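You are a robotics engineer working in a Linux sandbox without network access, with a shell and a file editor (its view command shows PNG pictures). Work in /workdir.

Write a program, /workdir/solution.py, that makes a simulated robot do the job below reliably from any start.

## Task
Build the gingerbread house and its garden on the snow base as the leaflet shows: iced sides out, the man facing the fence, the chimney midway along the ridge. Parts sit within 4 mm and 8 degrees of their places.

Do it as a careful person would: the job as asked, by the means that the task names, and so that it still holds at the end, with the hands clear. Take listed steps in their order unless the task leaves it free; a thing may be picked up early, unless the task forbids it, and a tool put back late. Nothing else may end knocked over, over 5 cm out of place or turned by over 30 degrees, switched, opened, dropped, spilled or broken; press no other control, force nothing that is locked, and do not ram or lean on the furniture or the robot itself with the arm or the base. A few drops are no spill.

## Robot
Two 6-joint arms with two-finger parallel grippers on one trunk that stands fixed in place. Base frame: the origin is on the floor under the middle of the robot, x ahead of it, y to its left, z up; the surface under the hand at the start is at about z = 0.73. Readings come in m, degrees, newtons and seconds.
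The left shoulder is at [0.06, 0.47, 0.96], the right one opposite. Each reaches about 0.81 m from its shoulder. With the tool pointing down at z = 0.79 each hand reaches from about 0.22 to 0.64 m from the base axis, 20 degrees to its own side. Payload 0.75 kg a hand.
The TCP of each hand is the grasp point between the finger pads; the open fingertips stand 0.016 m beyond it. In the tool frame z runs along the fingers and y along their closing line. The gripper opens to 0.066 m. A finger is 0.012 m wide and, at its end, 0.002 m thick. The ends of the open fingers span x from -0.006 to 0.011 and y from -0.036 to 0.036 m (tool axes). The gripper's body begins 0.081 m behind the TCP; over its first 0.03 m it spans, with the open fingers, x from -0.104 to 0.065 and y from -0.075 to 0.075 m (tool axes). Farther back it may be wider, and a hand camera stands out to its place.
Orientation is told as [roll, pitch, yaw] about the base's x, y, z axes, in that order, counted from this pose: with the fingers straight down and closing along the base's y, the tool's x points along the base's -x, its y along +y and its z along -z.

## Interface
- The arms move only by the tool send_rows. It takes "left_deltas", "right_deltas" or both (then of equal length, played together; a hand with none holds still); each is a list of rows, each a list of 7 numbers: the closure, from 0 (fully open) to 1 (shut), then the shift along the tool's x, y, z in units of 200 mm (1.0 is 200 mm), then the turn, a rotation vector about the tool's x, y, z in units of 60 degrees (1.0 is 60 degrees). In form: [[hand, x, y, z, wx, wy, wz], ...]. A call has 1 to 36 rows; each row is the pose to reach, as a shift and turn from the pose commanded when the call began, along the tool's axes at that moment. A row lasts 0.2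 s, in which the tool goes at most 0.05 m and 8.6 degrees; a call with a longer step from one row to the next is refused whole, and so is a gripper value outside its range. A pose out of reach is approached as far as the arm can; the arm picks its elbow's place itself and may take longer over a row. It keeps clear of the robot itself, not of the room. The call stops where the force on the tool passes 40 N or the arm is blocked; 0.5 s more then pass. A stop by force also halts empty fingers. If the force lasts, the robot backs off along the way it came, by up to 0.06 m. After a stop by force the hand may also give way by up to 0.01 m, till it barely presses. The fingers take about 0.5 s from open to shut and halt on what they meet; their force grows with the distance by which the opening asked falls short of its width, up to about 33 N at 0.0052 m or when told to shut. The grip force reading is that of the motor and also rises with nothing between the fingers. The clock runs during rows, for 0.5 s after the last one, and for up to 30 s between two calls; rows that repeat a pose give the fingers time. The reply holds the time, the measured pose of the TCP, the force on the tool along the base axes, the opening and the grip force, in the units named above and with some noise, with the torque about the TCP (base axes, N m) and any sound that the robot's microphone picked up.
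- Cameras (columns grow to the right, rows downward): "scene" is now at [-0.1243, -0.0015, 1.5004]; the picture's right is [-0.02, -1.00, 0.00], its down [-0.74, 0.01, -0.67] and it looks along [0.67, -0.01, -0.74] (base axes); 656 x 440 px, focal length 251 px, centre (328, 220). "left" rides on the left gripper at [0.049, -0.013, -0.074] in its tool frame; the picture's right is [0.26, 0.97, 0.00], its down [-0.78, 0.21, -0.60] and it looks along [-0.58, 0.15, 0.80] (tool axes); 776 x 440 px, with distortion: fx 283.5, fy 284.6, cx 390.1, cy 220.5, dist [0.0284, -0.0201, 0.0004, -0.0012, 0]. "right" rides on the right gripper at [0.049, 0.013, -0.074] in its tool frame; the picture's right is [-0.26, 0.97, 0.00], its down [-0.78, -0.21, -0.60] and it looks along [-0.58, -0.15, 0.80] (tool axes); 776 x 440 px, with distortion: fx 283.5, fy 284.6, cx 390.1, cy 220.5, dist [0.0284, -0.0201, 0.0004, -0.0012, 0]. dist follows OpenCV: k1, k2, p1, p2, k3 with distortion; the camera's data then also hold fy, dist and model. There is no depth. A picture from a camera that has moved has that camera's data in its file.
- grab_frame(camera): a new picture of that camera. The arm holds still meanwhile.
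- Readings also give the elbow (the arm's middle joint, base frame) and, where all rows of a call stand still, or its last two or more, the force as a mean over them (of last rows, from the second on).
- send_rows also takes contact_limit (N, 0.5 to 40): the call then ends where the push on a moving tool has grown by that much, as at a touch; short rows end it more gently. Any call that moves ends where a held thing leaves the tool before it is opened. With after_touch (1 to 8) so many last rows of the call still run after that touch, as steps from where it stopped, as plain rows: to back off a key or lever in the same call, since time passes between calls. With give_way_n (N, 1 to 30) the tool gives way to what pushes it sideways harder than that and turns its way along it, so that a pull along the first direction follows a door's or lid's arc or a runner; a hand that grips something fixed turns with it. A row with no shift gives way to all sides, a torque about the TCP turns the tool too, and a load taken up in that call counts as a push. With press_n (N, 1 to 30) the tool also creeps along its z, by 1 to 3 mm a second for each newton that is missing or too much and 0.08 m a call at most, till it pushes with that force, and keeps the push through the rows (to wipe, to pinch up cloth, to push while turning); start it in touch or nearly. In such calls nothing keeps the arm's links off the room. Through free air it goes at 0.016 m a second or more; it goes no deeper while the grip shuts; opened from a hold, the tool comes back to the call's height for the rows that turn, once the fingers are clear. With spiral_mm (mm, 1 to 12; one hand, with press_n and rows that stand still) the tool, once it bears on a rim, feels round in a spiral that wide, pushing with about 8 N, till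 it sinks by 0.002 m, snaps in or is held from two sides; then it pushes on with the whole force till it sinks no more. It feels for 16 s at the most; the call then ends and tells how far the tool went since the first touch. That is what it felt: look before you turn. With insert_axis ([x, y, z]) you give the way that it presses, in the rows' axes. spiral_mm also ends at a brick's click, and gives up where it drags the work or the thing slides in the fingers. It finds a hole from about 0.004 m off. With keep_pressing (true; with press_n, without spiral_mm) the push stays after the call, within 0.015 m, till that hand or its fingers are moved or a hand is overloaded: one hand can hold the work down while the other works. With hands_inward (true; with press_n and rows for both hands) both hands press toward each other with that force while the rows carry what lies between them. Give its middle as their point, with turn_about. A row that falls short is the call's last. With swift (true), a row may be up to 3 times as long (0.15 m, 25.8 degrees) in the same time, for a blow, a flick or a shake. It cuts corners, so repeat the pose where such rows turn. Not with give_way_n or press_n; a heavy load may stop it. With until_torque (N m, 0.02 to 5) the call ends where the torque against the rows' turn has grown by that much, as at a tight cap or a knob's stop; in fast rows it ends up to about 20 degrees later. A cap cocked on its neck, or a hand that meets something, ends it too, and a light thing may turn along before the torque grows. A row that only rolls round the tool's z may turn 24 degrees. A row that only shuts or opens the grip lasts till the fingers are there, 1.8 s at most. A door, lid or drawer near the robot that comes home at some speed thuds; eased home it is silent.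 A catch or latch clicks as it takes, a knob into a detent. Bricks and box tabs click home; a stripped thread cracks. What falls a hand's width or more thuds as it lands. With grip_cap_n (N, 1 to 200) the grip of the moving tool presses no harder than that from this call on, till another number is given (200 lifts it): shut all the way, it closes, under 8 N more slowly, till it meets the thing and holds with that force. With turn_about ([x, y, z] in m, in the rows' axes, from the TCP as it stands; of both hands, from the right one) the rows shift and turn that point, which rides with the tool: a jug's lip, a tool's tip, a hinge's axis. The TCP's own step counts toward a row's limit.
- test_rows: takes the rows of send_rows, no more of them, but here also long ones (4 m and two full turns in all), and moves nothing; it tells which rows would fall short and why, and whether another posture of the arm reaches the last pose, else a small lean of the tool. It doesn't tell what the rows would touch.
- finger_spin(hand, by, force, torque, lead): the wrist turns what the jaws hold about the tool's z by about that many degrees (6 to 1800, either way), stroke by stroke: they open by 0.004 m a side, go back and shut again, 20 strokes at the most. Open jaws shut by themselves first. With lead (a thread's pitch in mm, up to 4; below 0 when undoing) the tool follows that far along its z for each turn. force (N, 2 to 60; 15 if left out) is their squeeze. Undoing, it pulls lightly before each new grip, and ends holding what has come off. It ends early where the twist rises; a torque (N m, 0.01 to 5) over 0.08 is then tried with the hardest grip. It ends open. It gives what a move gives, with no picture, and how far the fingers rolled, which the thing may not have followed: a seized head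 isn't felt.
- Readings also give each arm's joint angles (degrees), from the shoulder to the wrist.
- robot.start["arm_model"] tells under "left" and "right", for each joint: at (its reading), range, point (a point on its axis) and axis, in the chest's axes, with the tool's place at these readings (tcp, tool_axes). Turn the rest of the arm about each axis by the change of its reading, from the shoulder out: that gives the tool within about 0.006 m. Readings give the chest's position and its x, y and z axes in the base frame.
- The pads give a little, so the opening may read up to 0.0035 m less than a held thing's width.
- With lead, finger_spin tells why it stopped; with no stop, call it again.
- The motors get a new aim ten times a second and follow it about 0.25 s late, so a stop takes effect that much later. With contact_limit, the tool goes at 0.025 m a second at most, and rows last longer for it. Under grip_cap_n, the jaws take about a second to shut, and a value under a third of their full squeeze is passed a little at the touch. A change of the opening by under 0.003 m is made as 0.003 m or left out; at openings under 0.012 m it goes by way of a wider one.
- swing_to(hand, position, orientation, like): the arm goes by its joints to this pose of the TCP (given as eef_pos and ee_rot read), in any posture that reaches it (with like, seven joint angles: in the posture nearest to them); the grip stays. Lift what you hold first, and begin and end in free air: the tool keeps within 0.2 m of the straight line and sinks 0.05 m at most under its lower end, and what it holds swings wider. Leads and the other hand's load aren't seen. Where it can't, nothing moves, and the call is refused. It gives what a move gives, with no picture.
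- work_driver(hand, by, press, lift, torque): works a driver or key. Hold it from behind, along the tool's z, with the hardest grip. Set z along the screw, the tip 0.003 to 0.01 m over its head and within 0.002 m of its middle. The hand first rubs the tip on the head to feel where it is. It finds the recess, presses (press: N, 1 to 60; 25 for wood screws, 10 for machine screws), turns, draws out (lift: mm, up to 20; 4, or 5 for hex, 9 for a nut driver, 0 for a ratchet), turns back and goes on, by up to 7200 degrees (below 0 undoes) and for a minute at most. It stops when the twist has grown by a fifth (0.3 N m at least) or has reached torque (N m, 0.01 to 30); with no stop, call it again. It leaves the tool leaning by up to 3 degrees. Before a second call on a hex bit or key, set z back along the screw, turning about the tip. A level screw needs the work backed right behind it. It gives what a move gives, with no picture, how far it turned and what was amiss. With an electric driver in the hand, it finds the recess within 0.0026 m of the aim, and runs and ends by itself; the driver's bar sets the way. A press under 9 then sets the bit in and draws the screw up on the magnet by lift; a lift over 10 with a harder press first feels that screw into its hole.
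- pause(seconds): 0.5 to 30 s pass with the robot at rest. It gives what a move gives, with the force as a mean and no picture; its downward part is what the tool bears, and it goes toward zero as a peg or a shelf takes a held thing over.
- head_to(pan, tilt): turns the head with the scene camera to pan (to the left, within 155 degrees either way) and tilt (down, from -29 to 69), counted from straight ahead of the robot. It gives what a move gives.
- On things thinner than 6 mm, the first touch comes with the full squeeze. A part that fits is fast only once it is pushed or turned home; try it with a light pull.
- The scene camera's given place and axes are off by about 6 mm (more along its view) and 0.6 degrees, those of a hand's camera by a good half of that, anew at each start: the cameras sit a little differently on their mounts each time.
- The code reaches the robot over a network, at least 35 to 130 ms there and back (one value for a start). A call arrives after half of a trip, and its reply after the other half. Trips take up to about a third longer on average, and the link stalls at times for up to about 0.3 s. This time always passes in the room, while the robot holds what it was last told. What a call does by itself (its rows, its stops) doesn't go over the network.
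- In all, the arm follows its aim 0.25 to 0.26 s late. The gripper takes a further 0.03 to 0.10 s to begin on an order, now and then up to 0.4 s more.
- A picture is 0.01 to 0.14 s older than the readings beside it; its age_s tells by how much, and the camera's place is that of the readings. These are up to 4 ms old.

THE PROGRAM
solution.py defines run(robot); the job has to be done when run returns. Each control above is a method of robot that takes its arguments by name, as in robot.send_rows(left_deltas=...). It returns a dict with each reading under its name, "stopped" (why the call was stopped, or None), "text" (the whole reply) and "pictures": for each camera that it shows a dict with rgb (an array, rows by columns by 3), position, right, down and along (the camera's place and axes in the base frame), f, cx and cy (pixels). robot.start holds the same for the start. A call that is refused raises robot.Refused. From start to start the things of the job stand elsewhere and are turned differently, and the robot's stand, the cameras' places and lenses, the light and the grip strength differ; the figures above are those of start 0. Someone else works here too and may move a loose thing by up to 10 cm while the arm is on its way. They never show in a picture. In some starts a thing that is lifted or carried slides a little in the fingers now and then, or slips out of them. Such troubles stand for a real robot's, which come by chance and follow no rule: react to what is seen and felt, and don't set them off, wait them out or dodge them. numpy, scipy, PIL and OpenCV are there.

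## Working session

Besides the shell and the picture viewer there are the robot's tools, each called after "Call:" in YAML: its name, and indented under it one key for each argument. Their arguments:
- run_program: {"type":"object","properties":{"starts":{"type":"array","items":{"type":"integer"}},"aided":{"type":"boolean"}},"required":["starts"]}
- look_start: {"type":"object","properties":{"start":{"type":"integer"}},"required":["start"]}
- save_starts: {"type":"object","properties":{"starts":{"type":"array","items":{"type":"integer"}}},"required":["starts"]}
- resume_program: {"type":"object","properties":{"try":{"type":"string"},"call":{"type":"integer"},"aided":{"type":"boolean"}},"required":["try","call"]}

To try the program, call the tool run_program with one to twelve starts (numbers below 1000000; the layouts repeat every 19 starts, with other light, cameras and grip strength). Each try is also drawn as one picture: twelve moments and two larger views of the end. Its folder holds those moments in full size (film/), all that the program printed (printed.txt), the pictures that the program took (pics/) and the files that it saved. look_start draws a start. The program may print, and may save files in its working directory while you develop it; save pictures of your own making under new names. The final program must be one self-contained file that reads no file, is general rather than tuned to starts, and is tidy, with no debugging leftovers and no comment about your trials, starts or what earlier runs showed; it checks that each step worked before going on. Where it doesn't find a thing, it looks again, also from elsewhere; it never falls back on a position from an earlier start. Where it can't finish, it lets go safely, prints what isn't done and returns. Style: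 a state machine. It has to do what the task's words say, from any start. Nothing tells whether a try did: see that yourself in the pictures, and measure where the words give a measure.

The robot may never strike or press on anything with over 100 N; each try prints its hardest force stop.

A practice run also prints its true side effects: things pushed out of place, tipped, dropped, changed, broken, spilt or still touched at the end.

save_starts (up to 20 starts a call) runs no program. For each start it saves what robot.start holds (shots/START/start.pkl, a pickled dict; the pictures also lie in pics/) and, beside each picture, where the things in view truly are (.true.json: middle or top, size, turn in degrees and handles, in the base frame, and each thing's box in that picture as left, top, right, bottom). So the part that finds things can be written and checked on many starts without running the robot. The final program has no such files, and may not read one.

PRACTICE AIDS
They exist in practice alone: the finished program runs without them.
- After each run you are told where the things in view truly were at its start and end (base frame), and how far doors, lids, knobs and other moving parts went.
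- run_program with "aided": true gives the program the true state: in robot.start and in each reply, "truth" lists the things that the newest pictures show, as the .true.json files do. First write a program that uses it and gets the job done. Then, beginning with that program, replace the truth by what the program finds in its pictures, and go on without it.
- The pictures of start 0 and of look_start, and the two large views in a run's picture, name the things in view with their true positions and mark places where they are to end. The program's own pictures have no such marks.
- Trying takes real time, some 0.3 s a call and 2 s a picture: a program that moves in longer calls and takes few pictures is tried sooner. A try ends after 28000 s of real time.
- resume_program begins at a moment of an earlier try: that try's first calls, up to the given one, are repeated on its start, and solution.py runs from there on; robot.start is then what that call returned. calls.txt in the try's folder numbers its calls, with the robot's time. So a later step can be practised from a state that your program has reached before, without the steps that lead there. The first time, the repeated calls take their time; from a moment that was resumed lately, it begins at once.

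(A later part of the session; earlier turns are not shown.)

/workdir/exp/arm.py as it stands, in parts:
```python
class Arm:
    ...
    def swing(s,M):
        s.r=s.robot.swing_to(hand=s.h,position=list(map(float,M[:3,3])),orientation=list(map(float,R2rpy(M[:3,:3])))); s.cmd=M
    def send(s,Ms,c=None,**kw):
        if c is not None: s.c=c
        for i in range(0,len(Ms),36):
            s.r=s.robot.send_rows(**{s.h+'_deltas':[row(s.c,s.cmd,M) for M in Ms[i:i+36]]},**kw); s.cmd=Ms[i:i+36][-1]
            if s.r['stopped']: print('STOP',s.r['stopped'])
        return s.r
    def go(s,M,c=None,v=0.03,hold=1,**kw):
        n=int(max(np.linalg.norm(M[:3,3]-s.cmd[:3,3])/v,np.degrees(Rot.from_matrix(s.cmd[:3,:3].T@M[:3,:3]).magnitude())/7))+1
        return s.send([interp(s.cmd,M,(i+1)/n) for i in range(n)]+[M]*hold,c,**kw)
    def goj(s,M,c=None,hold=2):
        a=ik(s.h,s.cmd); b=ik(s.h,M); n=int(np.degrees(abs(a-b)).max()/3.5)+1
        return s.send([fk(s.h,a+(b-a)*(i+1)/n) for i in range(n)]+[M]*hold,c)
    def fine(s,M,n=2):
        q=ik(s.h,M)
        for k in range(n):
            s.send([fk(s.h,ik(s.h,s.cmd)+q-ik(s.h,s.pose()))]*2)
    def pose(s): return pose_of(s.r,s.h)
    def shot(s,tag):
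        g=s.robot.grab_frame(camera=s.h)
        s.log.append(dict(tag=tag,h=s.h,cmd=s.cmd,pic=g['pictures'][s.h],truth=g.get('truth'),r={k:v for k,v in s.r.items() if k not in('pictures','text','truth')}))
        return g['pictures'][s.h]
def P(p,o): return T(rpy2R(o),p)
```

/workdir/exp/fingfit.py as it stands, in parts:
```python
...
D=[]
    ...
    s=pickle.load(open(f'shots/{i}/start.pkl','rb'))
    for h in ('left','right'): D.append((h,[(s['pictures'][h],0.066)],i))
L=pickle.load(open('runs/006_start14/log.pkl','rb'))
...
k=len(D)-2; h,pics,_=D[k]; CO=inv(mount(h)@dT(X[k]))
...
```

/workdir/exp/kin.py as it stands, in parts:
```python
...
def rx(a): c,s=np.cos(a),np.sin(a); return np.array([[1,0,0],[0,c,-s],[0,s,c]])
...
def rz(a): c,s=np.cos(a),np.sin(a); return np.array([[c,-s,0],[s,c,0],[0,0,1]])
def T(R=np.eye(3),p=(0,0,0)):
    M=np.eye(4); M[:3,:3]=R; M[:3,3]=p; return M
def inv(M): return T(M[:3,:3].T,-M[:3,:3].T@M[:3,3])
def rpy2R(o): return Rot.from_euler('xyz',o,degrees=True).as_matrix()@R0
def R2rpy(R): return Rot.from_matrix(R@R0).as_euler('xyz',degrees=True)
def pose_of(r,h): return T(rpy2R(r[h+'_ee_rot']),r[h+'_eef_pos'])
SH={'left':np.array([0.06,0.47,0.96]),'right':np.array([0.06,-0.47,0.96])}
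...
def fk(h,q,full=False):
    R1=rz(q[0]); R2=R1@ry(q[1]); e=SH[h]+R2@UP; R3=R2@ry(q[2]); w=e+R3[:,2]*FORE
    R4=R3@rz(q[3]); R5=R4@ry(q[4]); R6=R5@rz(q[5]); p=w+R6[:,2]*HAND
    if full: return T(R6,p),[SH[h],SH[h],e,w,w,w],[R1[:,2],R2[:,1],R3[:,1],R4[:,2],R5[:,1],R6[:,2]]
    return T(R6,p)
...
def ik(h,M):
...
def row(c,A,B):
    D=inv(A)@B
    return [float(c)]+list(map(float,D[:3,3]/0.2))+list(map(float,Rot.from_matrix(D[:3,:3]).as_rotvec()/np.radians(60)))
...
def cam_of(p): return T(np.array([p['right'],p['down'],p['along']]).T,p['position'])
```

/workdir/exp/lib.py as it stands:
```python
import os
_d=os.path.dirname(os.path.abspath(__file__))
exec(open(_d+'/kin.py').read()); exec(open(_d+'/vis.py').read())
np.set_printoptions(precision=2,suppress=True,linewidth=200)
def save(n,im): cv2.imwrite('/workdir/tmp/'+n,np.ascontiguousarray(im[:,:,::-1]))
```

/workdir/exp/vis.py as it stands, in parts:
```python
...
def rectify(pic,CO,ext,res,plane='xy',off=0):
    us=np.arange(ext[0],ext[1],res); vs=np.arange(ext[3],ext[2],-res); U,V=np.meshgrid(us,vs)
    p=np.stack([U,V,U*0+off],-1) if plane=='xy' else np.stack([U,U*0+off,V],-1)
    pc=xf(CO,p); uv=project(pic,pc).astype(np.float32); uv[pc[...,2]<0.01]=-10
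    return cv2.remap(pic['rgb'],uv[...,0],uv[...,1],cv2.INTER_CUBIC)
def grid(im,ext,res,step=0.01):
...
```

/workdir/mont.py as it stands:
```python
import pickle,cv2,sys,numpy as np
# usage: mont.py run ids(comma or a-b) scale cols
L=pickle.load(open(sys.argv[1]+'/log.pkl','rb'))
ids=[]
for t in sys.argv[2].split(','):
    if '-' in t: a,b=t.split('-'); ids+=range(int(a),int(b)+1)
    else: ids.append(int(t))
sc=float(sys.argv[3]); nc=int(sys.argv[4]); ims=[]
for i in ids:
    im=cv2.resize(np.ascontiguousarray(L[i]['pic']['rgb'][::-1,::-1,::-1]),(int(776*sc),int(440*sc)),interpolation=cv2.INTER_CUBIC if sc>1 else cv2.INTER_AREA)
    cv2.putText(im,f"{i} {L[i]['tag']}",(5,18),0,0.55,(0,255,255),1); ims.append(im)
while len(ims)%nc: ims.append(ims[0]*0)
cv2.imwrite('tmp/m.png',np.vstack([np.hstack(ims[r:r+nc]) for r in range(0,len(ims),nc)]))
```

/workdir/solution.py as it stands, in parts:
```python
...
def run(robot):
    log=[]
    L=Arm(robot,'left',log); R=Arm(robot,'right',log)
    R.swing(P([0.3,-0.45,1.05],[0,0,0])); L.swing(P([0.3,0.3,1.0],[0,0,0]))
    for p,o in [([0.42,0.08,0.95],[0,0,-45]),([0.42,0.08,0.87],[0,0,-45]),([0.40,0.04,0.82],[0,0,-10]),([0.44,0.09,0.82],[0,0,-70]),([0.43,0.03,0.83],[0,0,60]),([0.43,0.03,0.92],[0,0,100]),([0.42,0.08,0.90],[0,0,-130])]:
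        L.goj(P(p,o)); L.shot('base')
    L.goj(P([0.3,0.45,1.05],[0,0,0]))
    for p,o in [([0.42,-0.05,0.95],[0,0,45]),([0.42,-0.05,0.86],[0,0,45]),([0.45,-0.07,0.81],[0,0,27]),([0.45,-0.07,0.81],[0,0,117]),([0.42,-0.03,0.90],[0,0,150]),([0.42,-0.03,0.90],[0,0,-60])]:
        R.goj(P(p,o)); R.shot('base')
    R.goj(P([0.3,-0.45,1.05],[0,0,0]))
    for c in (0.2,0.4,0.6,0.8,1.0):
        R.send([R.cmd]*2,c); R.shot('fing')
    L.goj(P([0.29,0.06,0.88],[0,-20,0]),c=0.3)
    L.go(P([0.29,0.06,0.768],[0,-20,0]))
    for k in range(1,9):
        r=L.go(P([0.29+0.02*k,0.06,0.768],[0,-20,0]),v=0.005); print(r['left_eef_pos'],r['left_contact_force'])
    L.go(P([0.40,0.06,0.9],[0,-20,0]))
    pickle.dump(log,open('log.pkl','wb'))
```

```bash
cd /workdir
cat > exp/e3.py <<'EOF'
OFF={'left':np.radians([0.13,0.36,-0.21,0.19,0.27,0.44]),'right':np.radians([-0.25,-2.03,2.84,2.26,-2.95,-0.26])}
def rd(h,M): return fk(h,ik(h,M)-OFF[h])
def run(robot):
    log=[]
    L=Arm(robot,'left',log); R=Arm(robot,'right',log)
    park={'left':P([0.28,0.40,1.0],[0,0,0]),'right':P([0.28,-0.40,1.0],[0,0,0])}
    R.swing(park['right']); L.swing(park['left'])
    parts=[('wall',L,.357,.335,.815-.008),('roof',L,.461,.335,.83-.008),('back',L,.565,.335,.856-.016),('front',L,.617,.335,.856-.016),
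           ('fence',R,.367,-.231,.782-.006),('forked',R,.432,-.325,.804-.016),('pointed',R,.497,-.325,.81-.012),('man',R,.562,-.223,.805-.008),('chimney',R,.567,-.325,.794-.008)]
    for name,A,x,y,z in parts:
        h=A.h; O=R if A is L else L; s=1 if A is L else -1
        yaw=-90*s
        G=P([x,y,z],[0,0,yaw]); up=T(p=[0,0,.09])@G
        A.goj(rd(h,up),c=0.6 if name!='chimney' else 0.3)
        A.fine(rd(h,up)); A.go(T(p=[0,0,-.055])@A.cmd,v=0.015); A.fine(rd(h,T(p=[0,0,.035])@G)); A.shot(name+' pre')
        A.go(T(p=[0,0,-.035])@A.cmd,v=0.01); A.fine(rd(h,G))
        A.send([A.cmd]*5,c=1); A.shot(name+' grip'); print(name,A.r[h+'_opening'],A.r[h+'_gripper_force'],A.r[h+'_contact_force'])
        A.go(T(p=[0,0,.10])@A.cmd,v=0.01); print(A.r[h+'_opening'])
        A.goj(rd(h,P([0.43,0.05*s,0.90],[0,0,-45*s]))); A.shot(name+' held')
        # iced face is toward -x at the pick: tool y is +-x there
        Rt=rx(np.radians(-30*s))@rpy2R([0,0,0])
        H=T(Rt,[0.36,0.05*s,0.95]); A.goj(H)
        nrm=rx(np.radians(-30*s))@np.array([0,-s,0.]); c=H[:3,3]+H[:3,2]*(0.035 if A is L else 0.015)
        Ro=rpy2R([0,-42,90*s]); 
        for d in ((0.17,0.145) if A is L else (0.135,)):
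            cam=c+nrm*d; O.goj(rd(O.h,T(Ro,cam-Ro@np.array([0.0485,0,-0.074])))); O.shot(name+' face'); log[-1]['H']=A.pose()
        if name in('wall','fence','chimney'):
            cam=c+nrm*0.24-H[:3,2]*0.05; O.goj(rd(O.h,T(Ro,cam-Ro@np.array([0.0485,0,-0.074])))); O.shot(name+' far'); log[-1]['H']=A.pose()
            A.goj(H@T(rz(np.radians(90*s)))); O.shot(name+' side'); log[-1]['H']=A.pose()
            A.goj(H@T(rz(np.radians(180*s)))); O.shot(name+' rear'); log[-1]['H']=A.pose()
        O.goj(park[O.h])
        A.goj(P([0.19,0.12*s,0.85],[0,0,-45*s])); A.send([A.cmd]*3,c=0); A.goj(park[h])
        pickle.dump(log,open('log.pkl','wb'))
EOF
cat exp/kin.py exp/arm.py exp/e3.py > solution.py
cat > exp/dry.py <<'EOF'
import numpy as np
src=open('/workdir/solution.py').read(); exec(src)
class Fake:
    start={}; 
    def __init__(s): s.cmd={}
    def rep(s):
        r={'stopped':None}
        for h,M in s.cmd.items():
            r[h+'_eef_pos']=M[:3,3]; r[h+'_ee_rot']=R2rpy(M[:3,:3]); r[h+'_opening']=0; r[h+'_gripper_force']=0; r[h+'_contact_force']=0
        return r
    def swing_to(s,hand,position,orientation): s.cmd[hand]=P(position,orientation); return s.rep()
    def send_rows(s,**k):
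        for h in ('left','right'):
            if h+'_deltas' in k:
                c=s.cmd[h]; prev=c
                for r in k[h+'_deltas']:
                    M=c@T(Rot.from_rotvec(np.array(r[4:])*np.radians(60)).as_matrix(),np.array(r[1:4])*.2); D=inv(prev)@M; prev=M
                    if np.linalg.norm(D[:3,3])>.05 or np.degrees(Rot.from_matrix(D[:3,:3]).magnitude())>8.6: print('STEP',h,np.linalg.norm(D[:3,3]),np.degrees(Rot.from_matrix(D[:3,:3]).magnitude()))
                s.cmd[h]=M; q=ik(h,M)
                if q is None or abs(np.degrees(q[5]))>172 or not 8<np.degrees(q[4])<125 or abs(np.degrees(q[3]))>170: print('RANGE',h,M[:3,3],None if q is None else np.degrees(q).round())
        return s.rep()
    def grab_frame(s,camera): return {'pictures':{camera:{}}}
import os; os.chdir('/workdir/tmp'); run(Fake())
EOF
sed -i 's|n=int(np.degrees(abs(a-b)).max()/3.5)+1|n=int(max(np.degrees(abs(a-b))[:3].sum()/4,np.degrees(abs(a-b)).sum()/8))+1|' exp/arm.py;  cat exp/kin.py exp/arm.py exp/e3.py > solution.py; python3 exp/dry.py 2>&1 | tail -30
```

```text
wall 0 0 0
0
roof 0 0 0
0
back 0 0 0
0
front 0 0 0
0
fence 0 0 0
0
forked 0 0 0
0
pointed 0 0 0
0
man 0 0 0
0
chimney 0 0 0
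0
```

Call:
run_program:
  starts: [14]
  aided: true

```text
start 14: the program ran to its end; ended at 578 s after 229 calls; force stops 0; side effects: house wall on the floor; house front on the floor; house back on the floor; house roof on the floor; house chimney on the floor; tree foot on the floor; picture: runs/007_start14/film.png
truly, at the start (base frame, m): snow base middle [0.464, 0.005, 0.746], turned 27.0 degrees; gingerbread side wall middle [0.357, 0.335, 0.776], turned -90.0 degrees; gingerbread side wall middle [0.409, 0.335, 0.776], turned -90.0 degrees; gingerbread front gable middle [0.617, 0.335, 0.797], turned -90.0 degrees; gingerbread back gable middle [0.565, 0.335, 0.797], turned -90.0 degrees; gingerbread roof panel middle [0.461, 0.335, 0.784], turned -90.0 degrees; gingerbread roof panel middle [0.513, 0.335, 0.784], turned -90.0 degrees; gingerbread chimney middle [0.567, -0.325, 0.773], turned -90.0 degrees; forked tree half middle [0.432, -0.235, 0.771], turned -90.0 degrees; pointed tree half middle [0.497, -0.235, 0.774], turned -90.0 degrees; forked tree half middle [0.432, -0.325, 0.771], turned -90.0 degrees; pointed tree half middle [0.497, -0.325, 0.774], turned -90.0 degrees; gingerbread fence middle [0.367, -0.231, 0.76], turned -90.0 degrees; gingerbread fence middle [0.367, -0.329, 0.76], turned -90.0 degrees; gingerbread man middle [0.562, -0.223, 0.771], turned -90.0 degrees; red lollipop middle [0.629, -0.25, 0.772], turned -90.0 degrees
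truly, at the end (base frame, m): snow base middle [0.464, 0.005, 0.746], turned 27.0 degrees; gingerbread side wall middle [0.132, 0.266, 0.01], turned -167.0 degrees; gingerbread side wall middle [0.409, 0.335, 0.776], turned -90.0 degrees; gingerbread roof panel middle [0.18, 0.272, 0.003], turned 94.0 degrees; gingerbread roof panel middle [0.513, 0.335, 0.784], turned -90.0 degrees; gingerbread chimney middle [0.448, -0.055, 0.012], turned 81.0 degrees; forked tree half middle [0.432, -0.235, 0.771], turned -90.0 degrees; pointed tree half middle [0.497, -0.235, 0.774], turned -90.0 degrees; forked tree half middle [0.2, -0.28, 0.003], turned -176.0 degrees; pointed tree half middle [0.251, -0.284, 0.007], turned 68.0 degrees; gingerbread fence middle [0.367, -0.329, 0.76], turned -90.0 degrees; red lollipop middle [0.613, -0.341, 0.752], turned 71.0 degrees; red lollipop middle [0.629, -0.25, 0.772], turned -90.0 degrees
wall 0.0056 33.4 [-3.1, 0.9, 1.0]
0.0056
roof 0.0056 32.9 [-0.9, 0.5, 0.0]
0.0056
back 0.0056 33.0 [-2.6, 0.5, 1.0]
0.0056
front 0.0059 33.2 [-6.1, 1.3, -0.4]
0.0059
fence 0.0055 33.3 [-1.7, 0.3, 7.4]
0.0055
forked 0.0051 33.5 [-2.3, 0.0, 7.2]
0.0051
pointed 0.0044 32.6 [-1.2, -0.6, -0.9]
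0.0043
man 0.0061 32.8 [-4.2, -2.9, -0.4]
0.0061
chimney 0.0218 33.1 [3.7, 1.2, 3.0]
0.0218
```

```bash
cd /workdir; python3 -c "
import pickle
L=pickle.load(open('runs/007_start14/log.pkl','rb'))
print([(i,e['tag']) for i,e in enumerate(L)])"; python3 mont.py runs/007_start14 1,2,3,5,6,7,10,11,15,16 1 2
```

```text
[(0, 'wall pre'), (1, 'wall grip'), (2, 'wall held'), (3, 'wall face'), (4, 'wall face'), (5, 'wall far'), (6, 'wall side'), (7, 'wall rear'), (8, 'roof pre'), (9, 'roof grip'), (10, 'roof held'), (11, 'roof face'), (12, 'roof face'), (13, 'back pre'), (14, 'back grip'), (15, 'back held'), (16, 'back face'), (17, 'back face'), (18, 'front pre'), (19, 'front grip'), (20, 'front held'), (21, 'front face'), (22, 'front face'), (23, 'fence pre'), (24, 'fence grip'), (25, 'fence held'), (26, 'fence face'), (27, 'fence far'), (28, 'fence side'), (29, 'fence rear'), (30, 'forked pre'), (31, 'forked grip'), (32, 'forked held'), (33, 'forked face'), (34, 'pointed pre'), (35, 'pointed grip'), (36, 'pointed held'), (37, 'pointed face'), (38, 'man pre'), (39, 'man grip'), (40, 'man held'), (41, 'man face'), (42, 'chimney pre'), (43, 'chimney grip'), (44, 'chimney held'), (45, 'chimney face'), (46, 'chimney far'), (47, 'chimney side'), (48, 'chimney rear')]
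```

View /workdir/tmp/m.png

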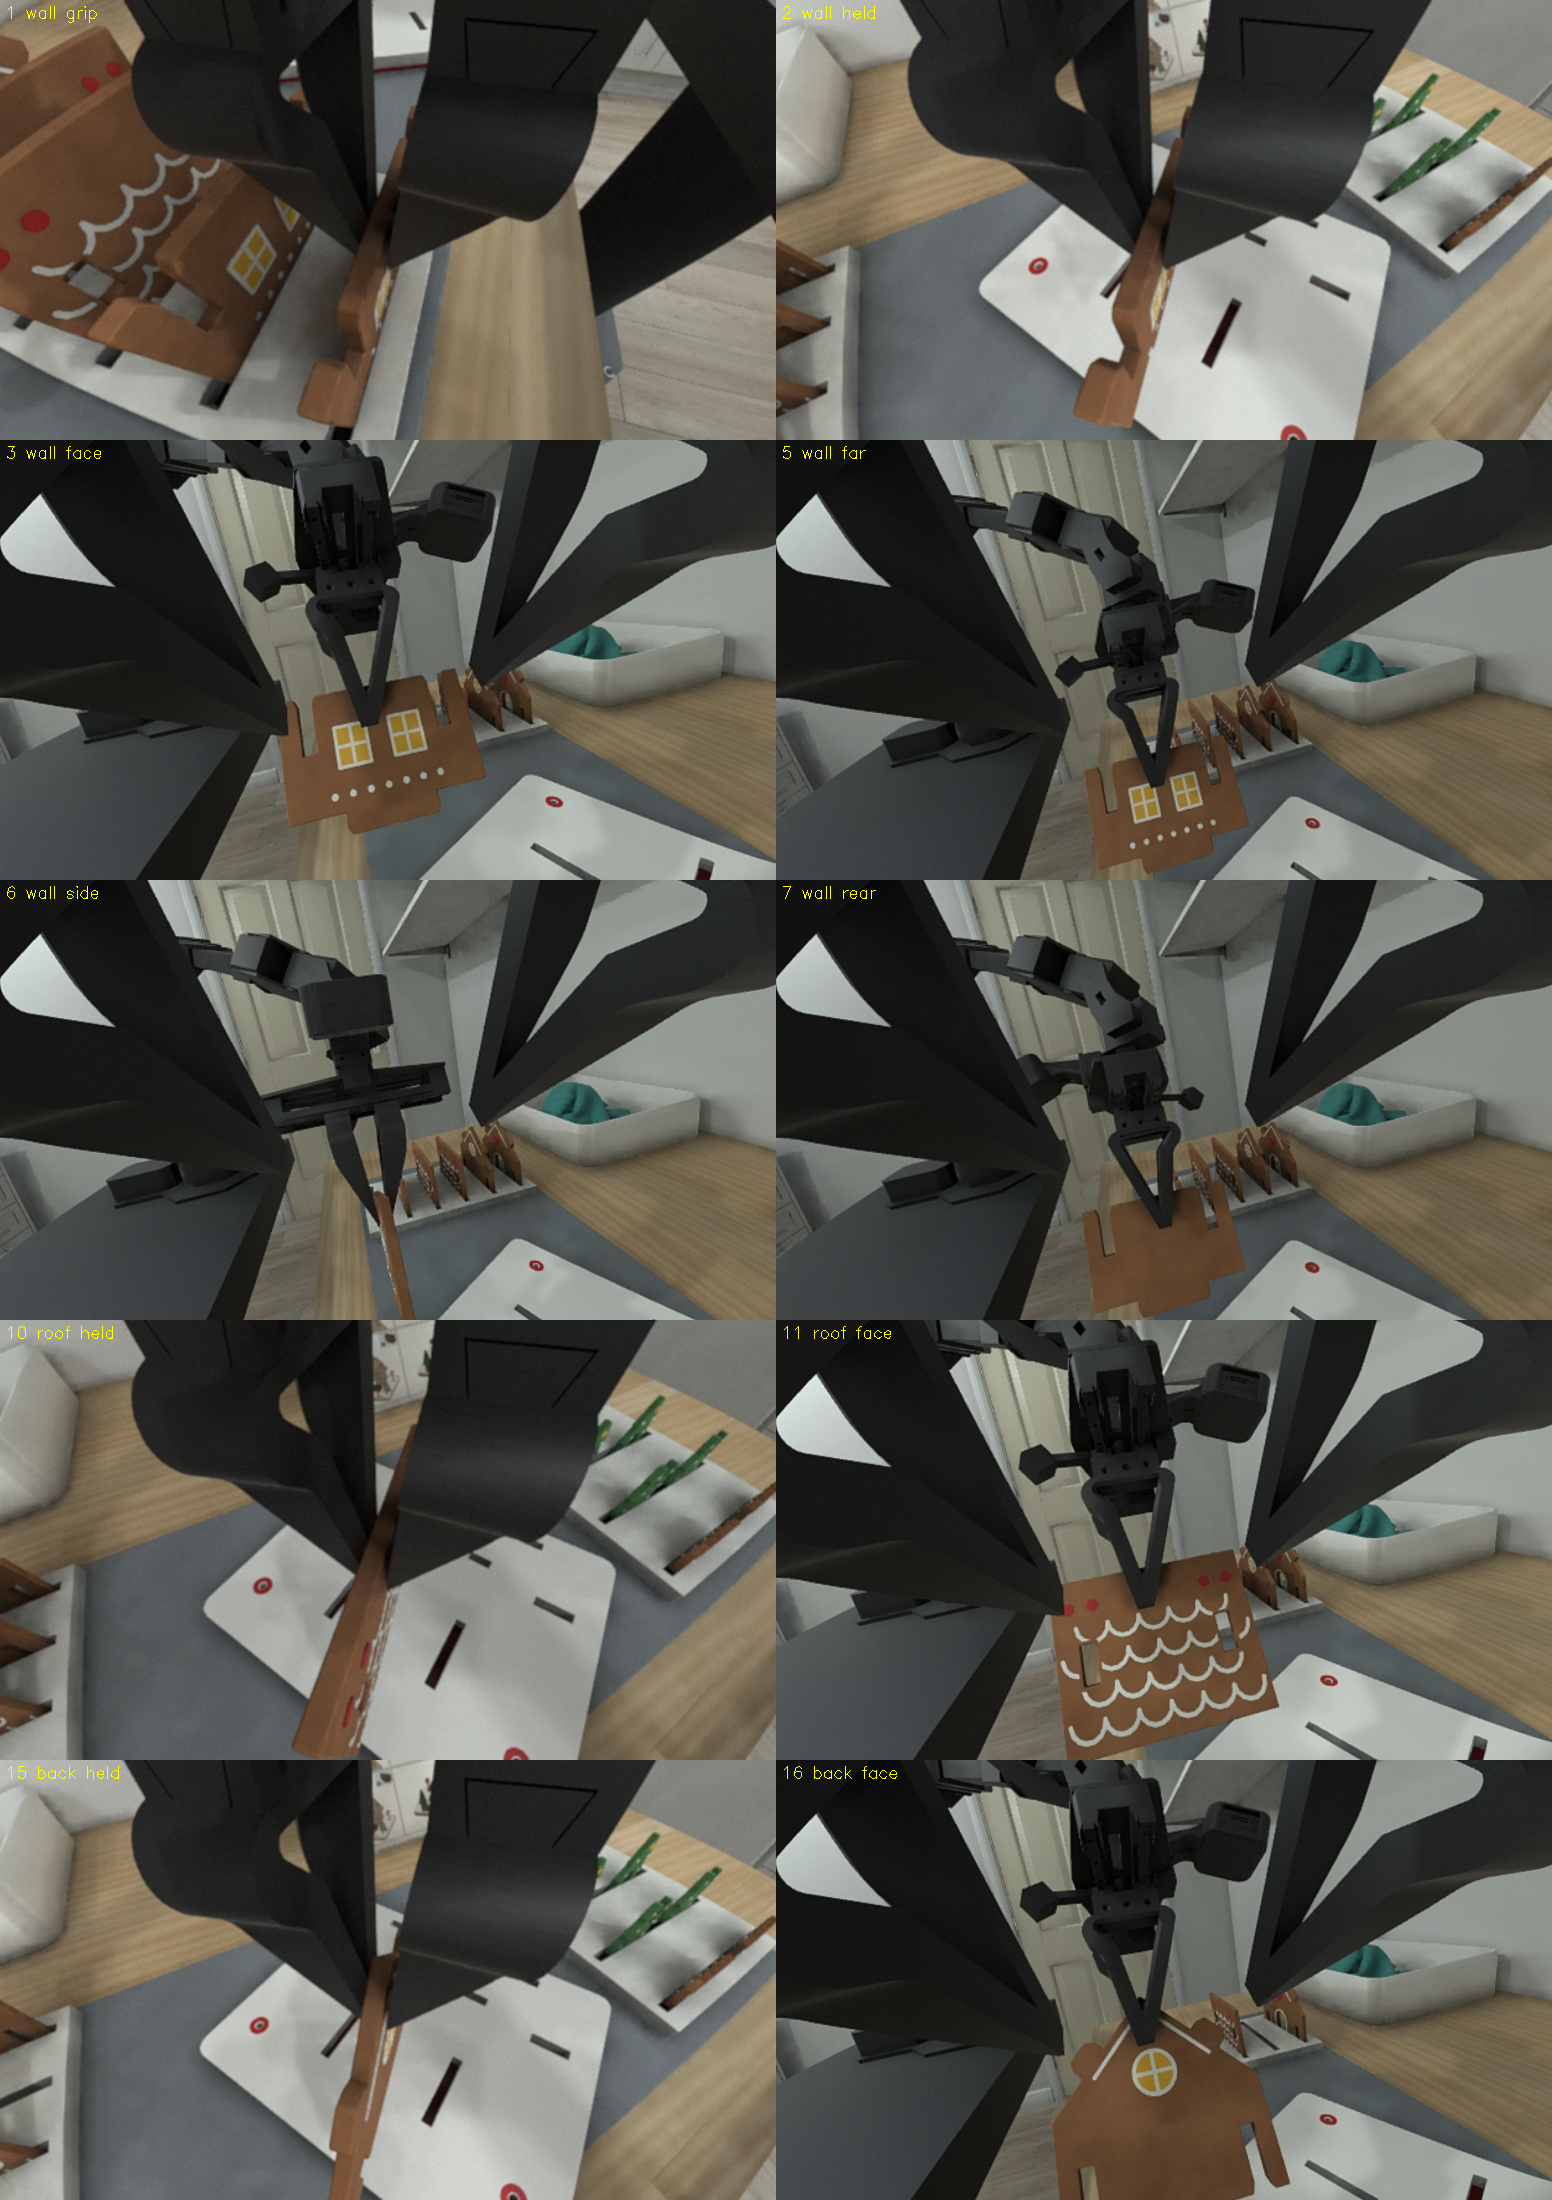

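```bash
cd /workdir; cat > exp/faces.py <<'EOF'
import sys; sys.path.insert(0,'exp')
from lib import *
OFF={'left':np.radians([0.13,0.36,-0.21,0.19,0.27,0.44]),'right':np.radians([-0.25,-2.03,2.84,2.26,-2.95,-0.26])}
def dT(x): return T(Rot.from_rotvec(x[3:]).as_matrix(),x[:3])
def mount(h):
    s=1 if h=='left' else -1
    R=np.array([[0.256*s,-0.776,-0.5764],[0.9667,0.2056*s,0.1527*s],[0,-0.5963,0.8028]])
    return T(Rot.from_matrix(R).as_matrix(),[0.0485,-0.0128*s,-0.0739])
DM={'left':dT(np.r_[-.4e-3,-1.9e-3,-6.3e-3,0,0,0]),'right':dT(np.r_[-.2e-3,-5.8e-3,6.1e-3,-.007,0,0])}
L=pickle.load(open('runs/007_start14/log.pkl','rb'))
def tru(h,M): return fk(h,ik(h,M)+OFF[h])
def CO_of(i):
    e=L[i]; h=e['h']; o='left' if h=='right' else 'right'; s=1 if o=='left' else -1
    C=tru(h,cam_of(e['pic'])@inv(mount(h)))@mount(h)@DM[h]
    return inv(C)@tru(o,e['H'])@T(np.diag([-s,s,-1.]))
if __name__=='__main__':
    ext=(-.075,.075,-.125,.03)
    ims=[grid(rectify(L[i]['pic'],CO_of(i),ext,0.0002,'xz',-0.003),ext,0.0002) for i in (4,12,17,22)]
    save('m1.png',np.vstack([np.hstack(ims[:2]),np.hstack(ims[2:])]))
    ext=(-.045,.045,-.07,.02)
    ims=[grid(rectify(L[i]['pic'],CO_of(i),ext,0.00015,'xz',-0.003 if i<45 else -0.012),ext,0.00015) for i in (26,33,37,41,45,45)]
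    save('m2.png',np.vstack([np.hstack(ims[:3]),np.hstack(ims[3:])]))
EOF
python3 exp/faces.py
```

```text
(no output)
```

View /workdir/tmp/m1.png

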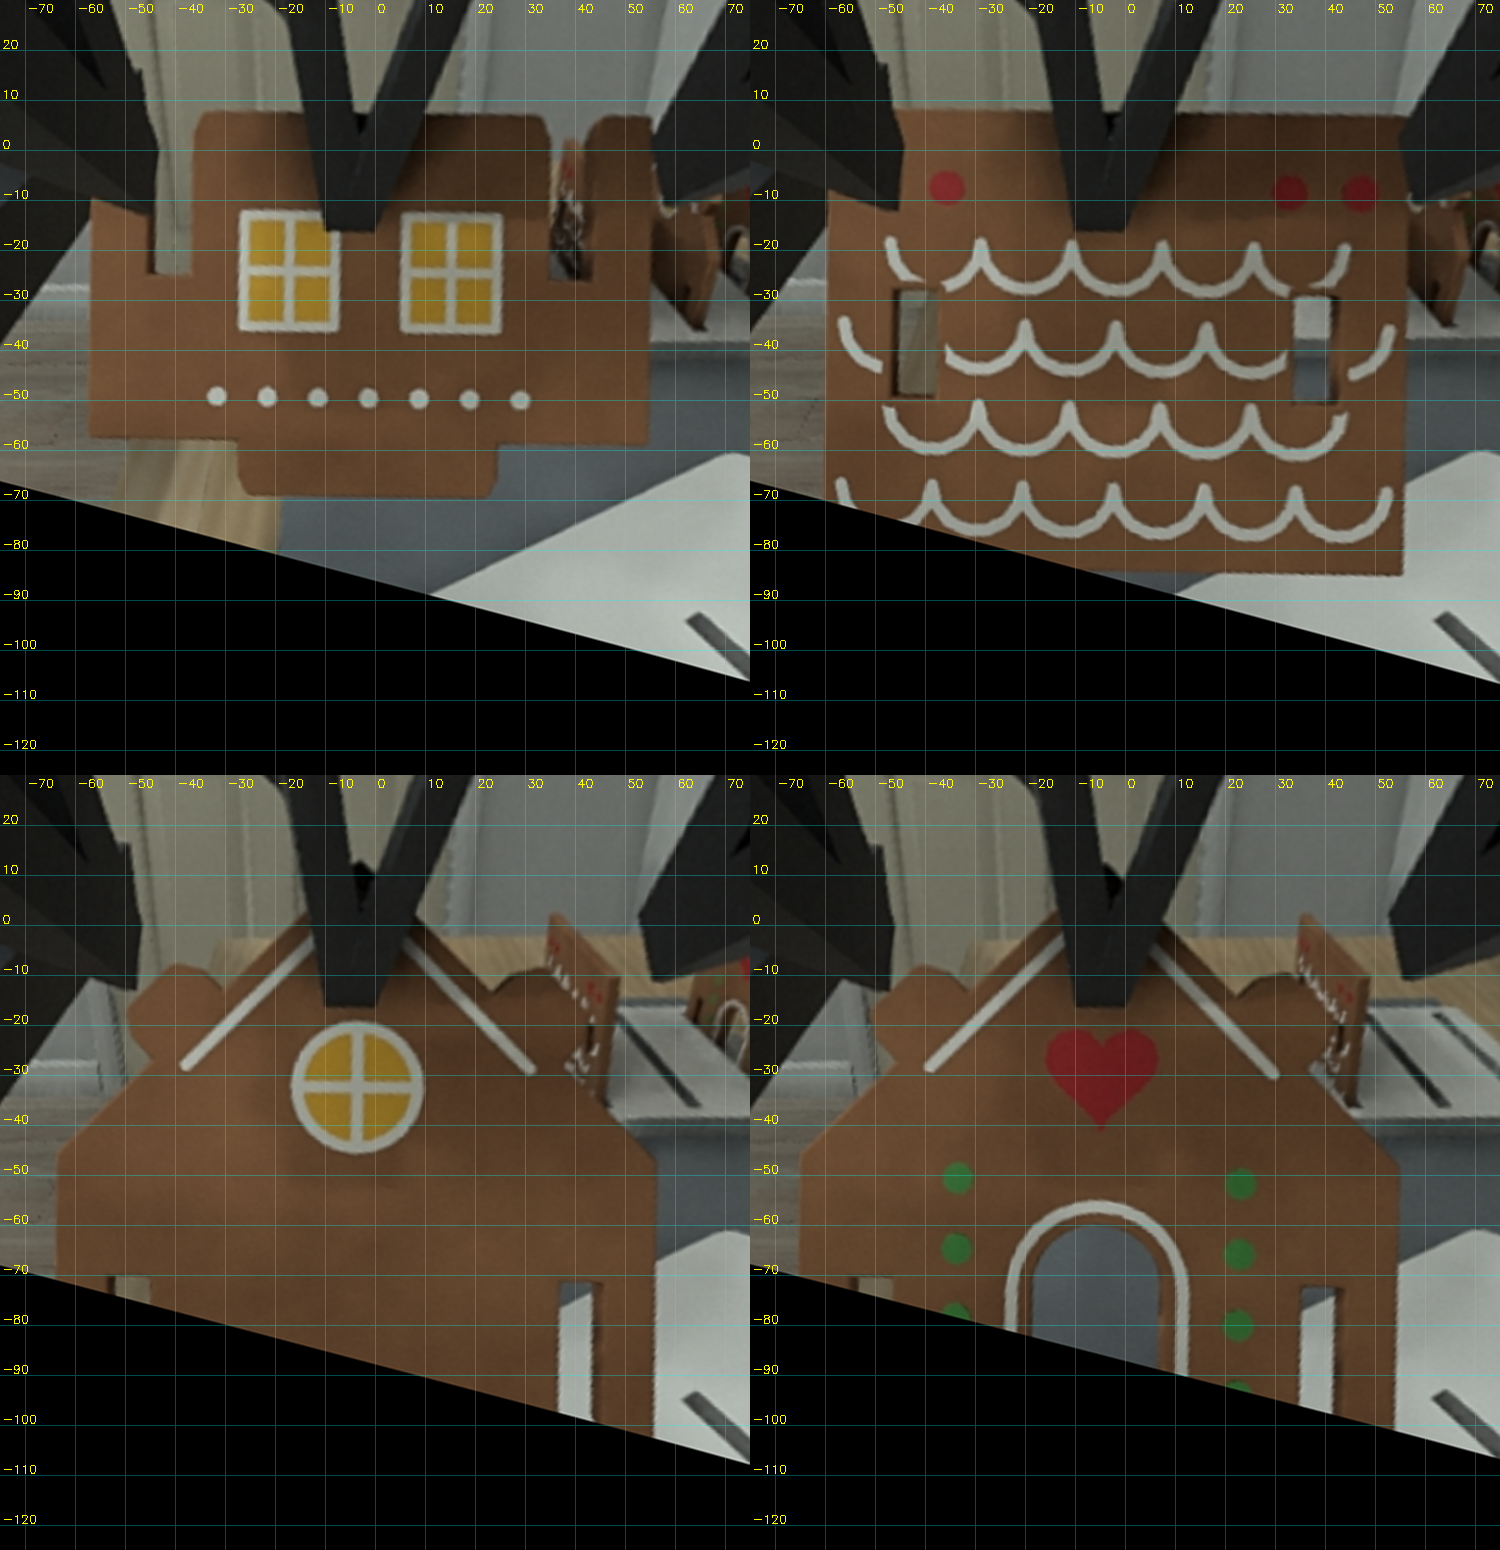

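View /workdir/tmp/m2.png

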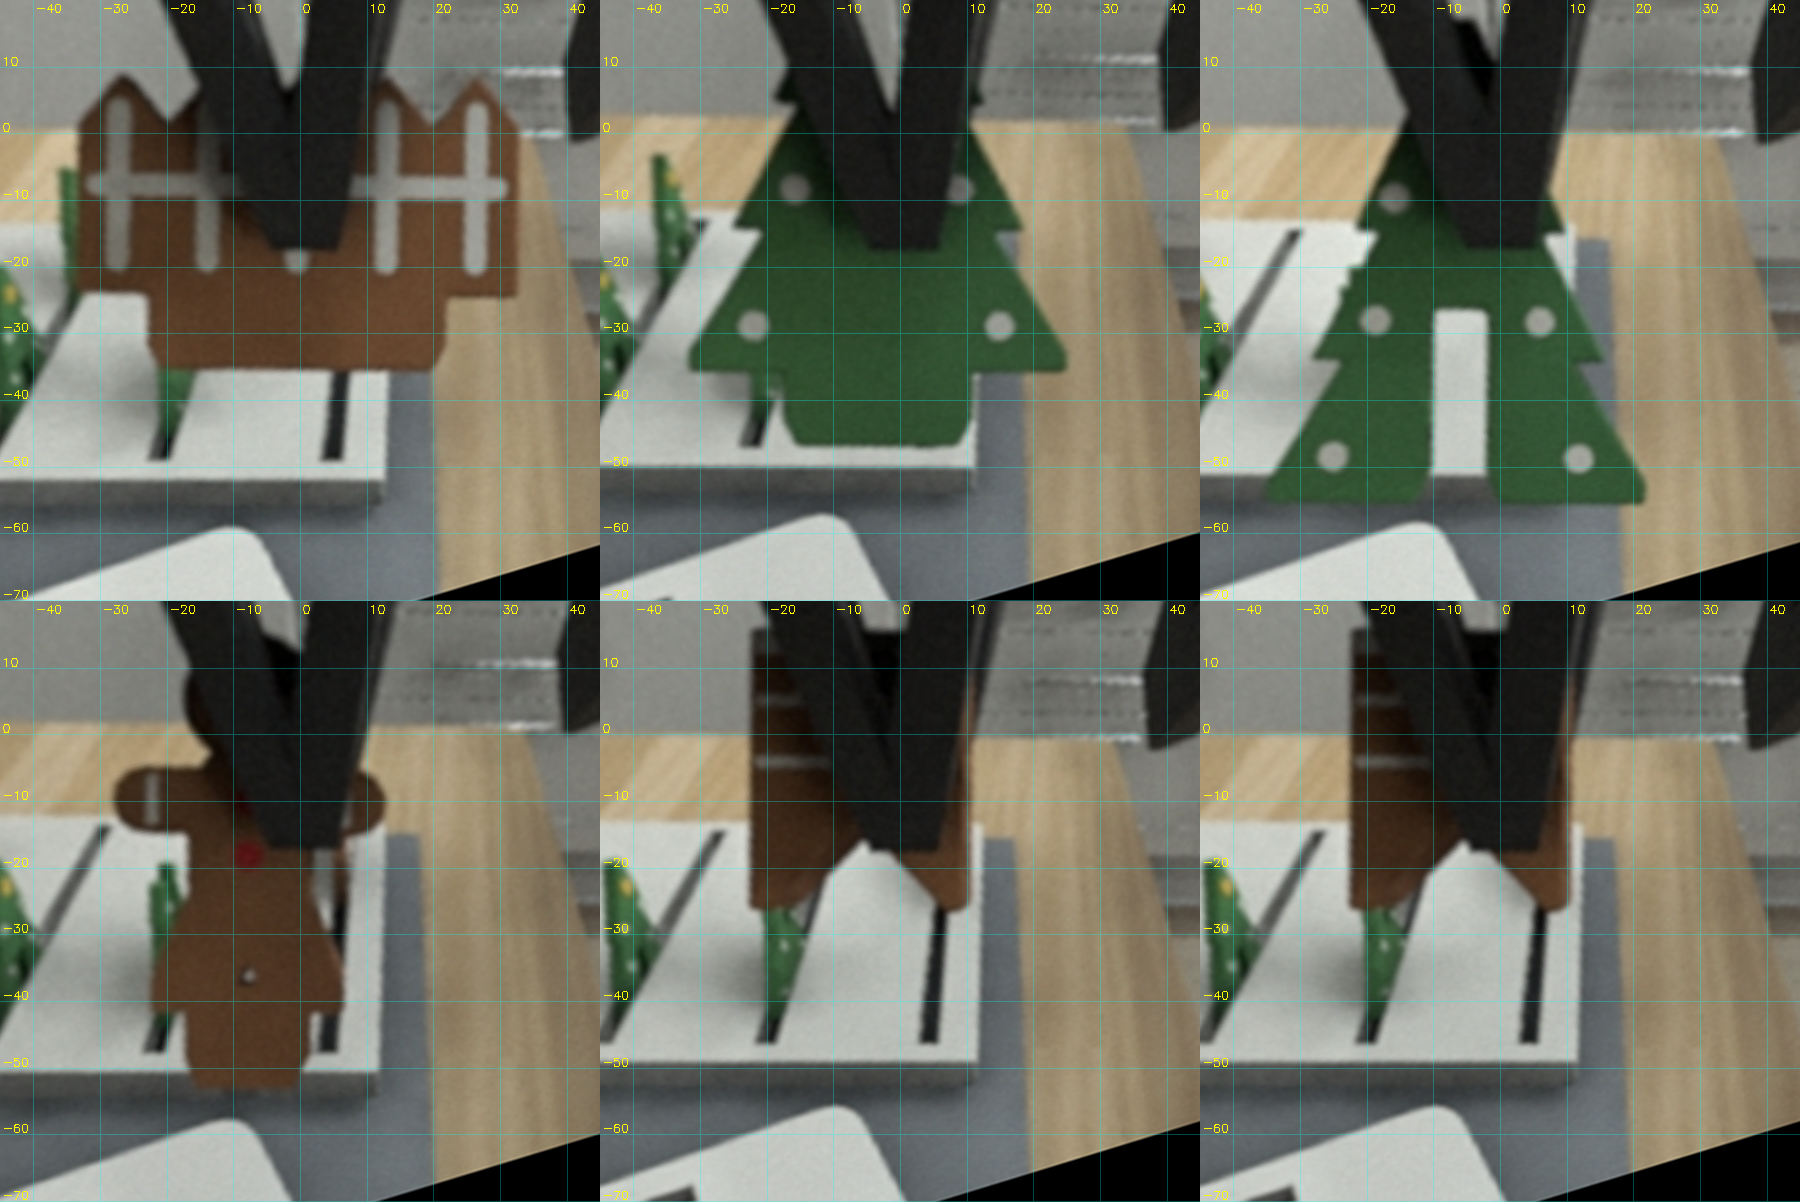

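```bash
cd /workdir
python3 -c "
import sys; sys.path.insert(0,'exp')
from faces import *
ext=(-.13,.13,-.03,.23)
def br(im): return (255*(im/255.)**0.55).astype(np.uint8)
ims=[grid(br(rectify(L[5]['pic'],CO_of(5)@T(np.diag([-1,1,1.])),ext,0.0003,'xz',0)),ext,0.0003),grid(br(rectify(L[6]['pic'],CO_of(6)@T(rz(np.pi/2)),ext,0.0003,'xz',0)),ext,0.0003)]
save('m.png',np.hstack(ims))
"
```

```text
(no output)
```

View /workdir/tmp/m.png

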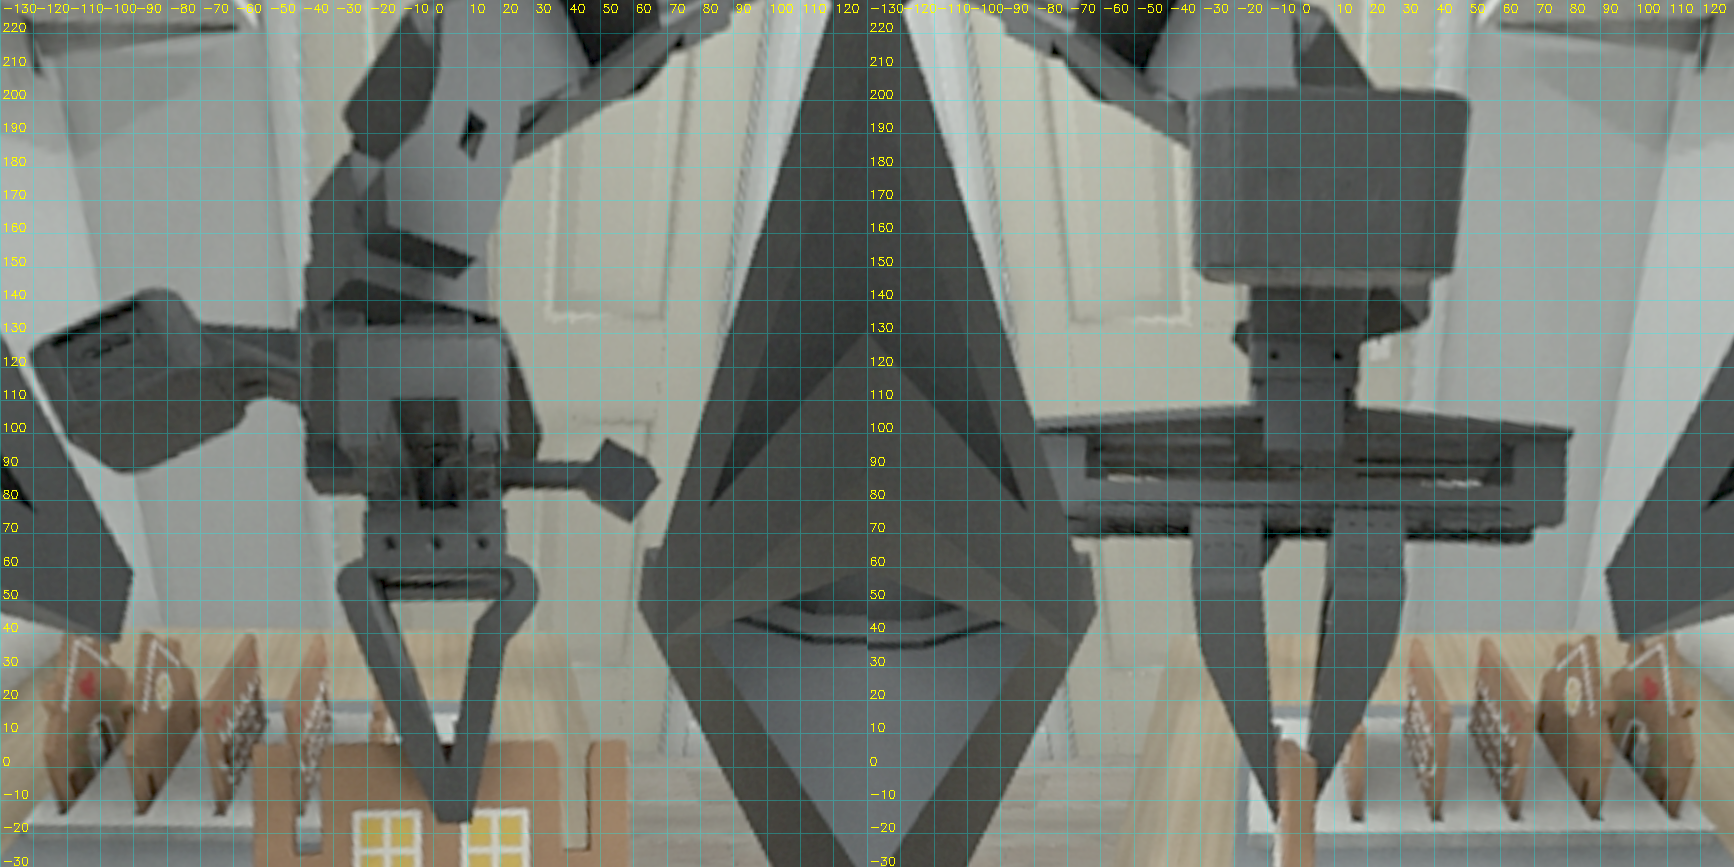

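```bash
cd /workdir
cat > exp/e4.py <<'EOF'
def run(robot):
    rng=np.random.default_rng(1); log=[]; cmd={}; H=('left','right')
    for h,s in zip(H,(1,-1)):
        cmd[h]=P([0.35,0.3*s,1.0],[0,0,0]); robot.swing_to(hand=h,position=list(cmd[h][:3,3]),orientation=[0,0,0])
    def send(paths,tag):
        r=robot.send_rows(**{h+'_deltas':[row(0,cmd[h],fk(h,q)) for q in paths[h]] for h in H})
        for h in H: cmd[h]=fk(h,paths[h][-1])
        log.append((tag,paths,{k:v for k,v in r.items() if k not in('pictures','text','truth')}))
    for k in range(6):
        paths={}
        for h,s in zip(H,(1,-1)):
            while True:
                M=P([rng.uniform(.3,.66),s*rng.uniform(.2,.35),rng.uniform(.92,.96)],[rng.uniform(-25,25),rng.uniform(-35,10),rng.uniform(-50,50)]); b=ik(h,M)
                if b is not None and b[2]>0.5 and b[4]>0.6 and abs(b[5])<1.7: break
            a=ik(h,cmd[h]); paths[h]=[a+(b-a)*min(1,(i+1)/30) for i in range(31)]
        send(paths,'far')
        for n in range(20):
            paths={}; size=[4,3,1.5,0.6][n%4]
            for h in H:
                a=ik(h,cmd[h])
                if n==0: home=dict(home if h=='right' else {},**{h:a})
                d=rng.uniform(.4,1,6)*rng.choice([-1,1],6)*np.radians(size)
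                d=np.where(abs(a+d-home[h])>np.radians(4),-d,d)
                paths[h]=[a+d*(i+1)/4 for i in range(4)]
            send(paths,size)
            if n%5==0: send({h:[paths[h][-1]]*3 for h in H},'hold')
    pickle.dump(log,open('log.pkl','wb'))
EOF
cat exp/kin.py exp/arm.py exp/e4.py > solution.py; python3 exp/dry.py | tail
```

```text
(no output)
```

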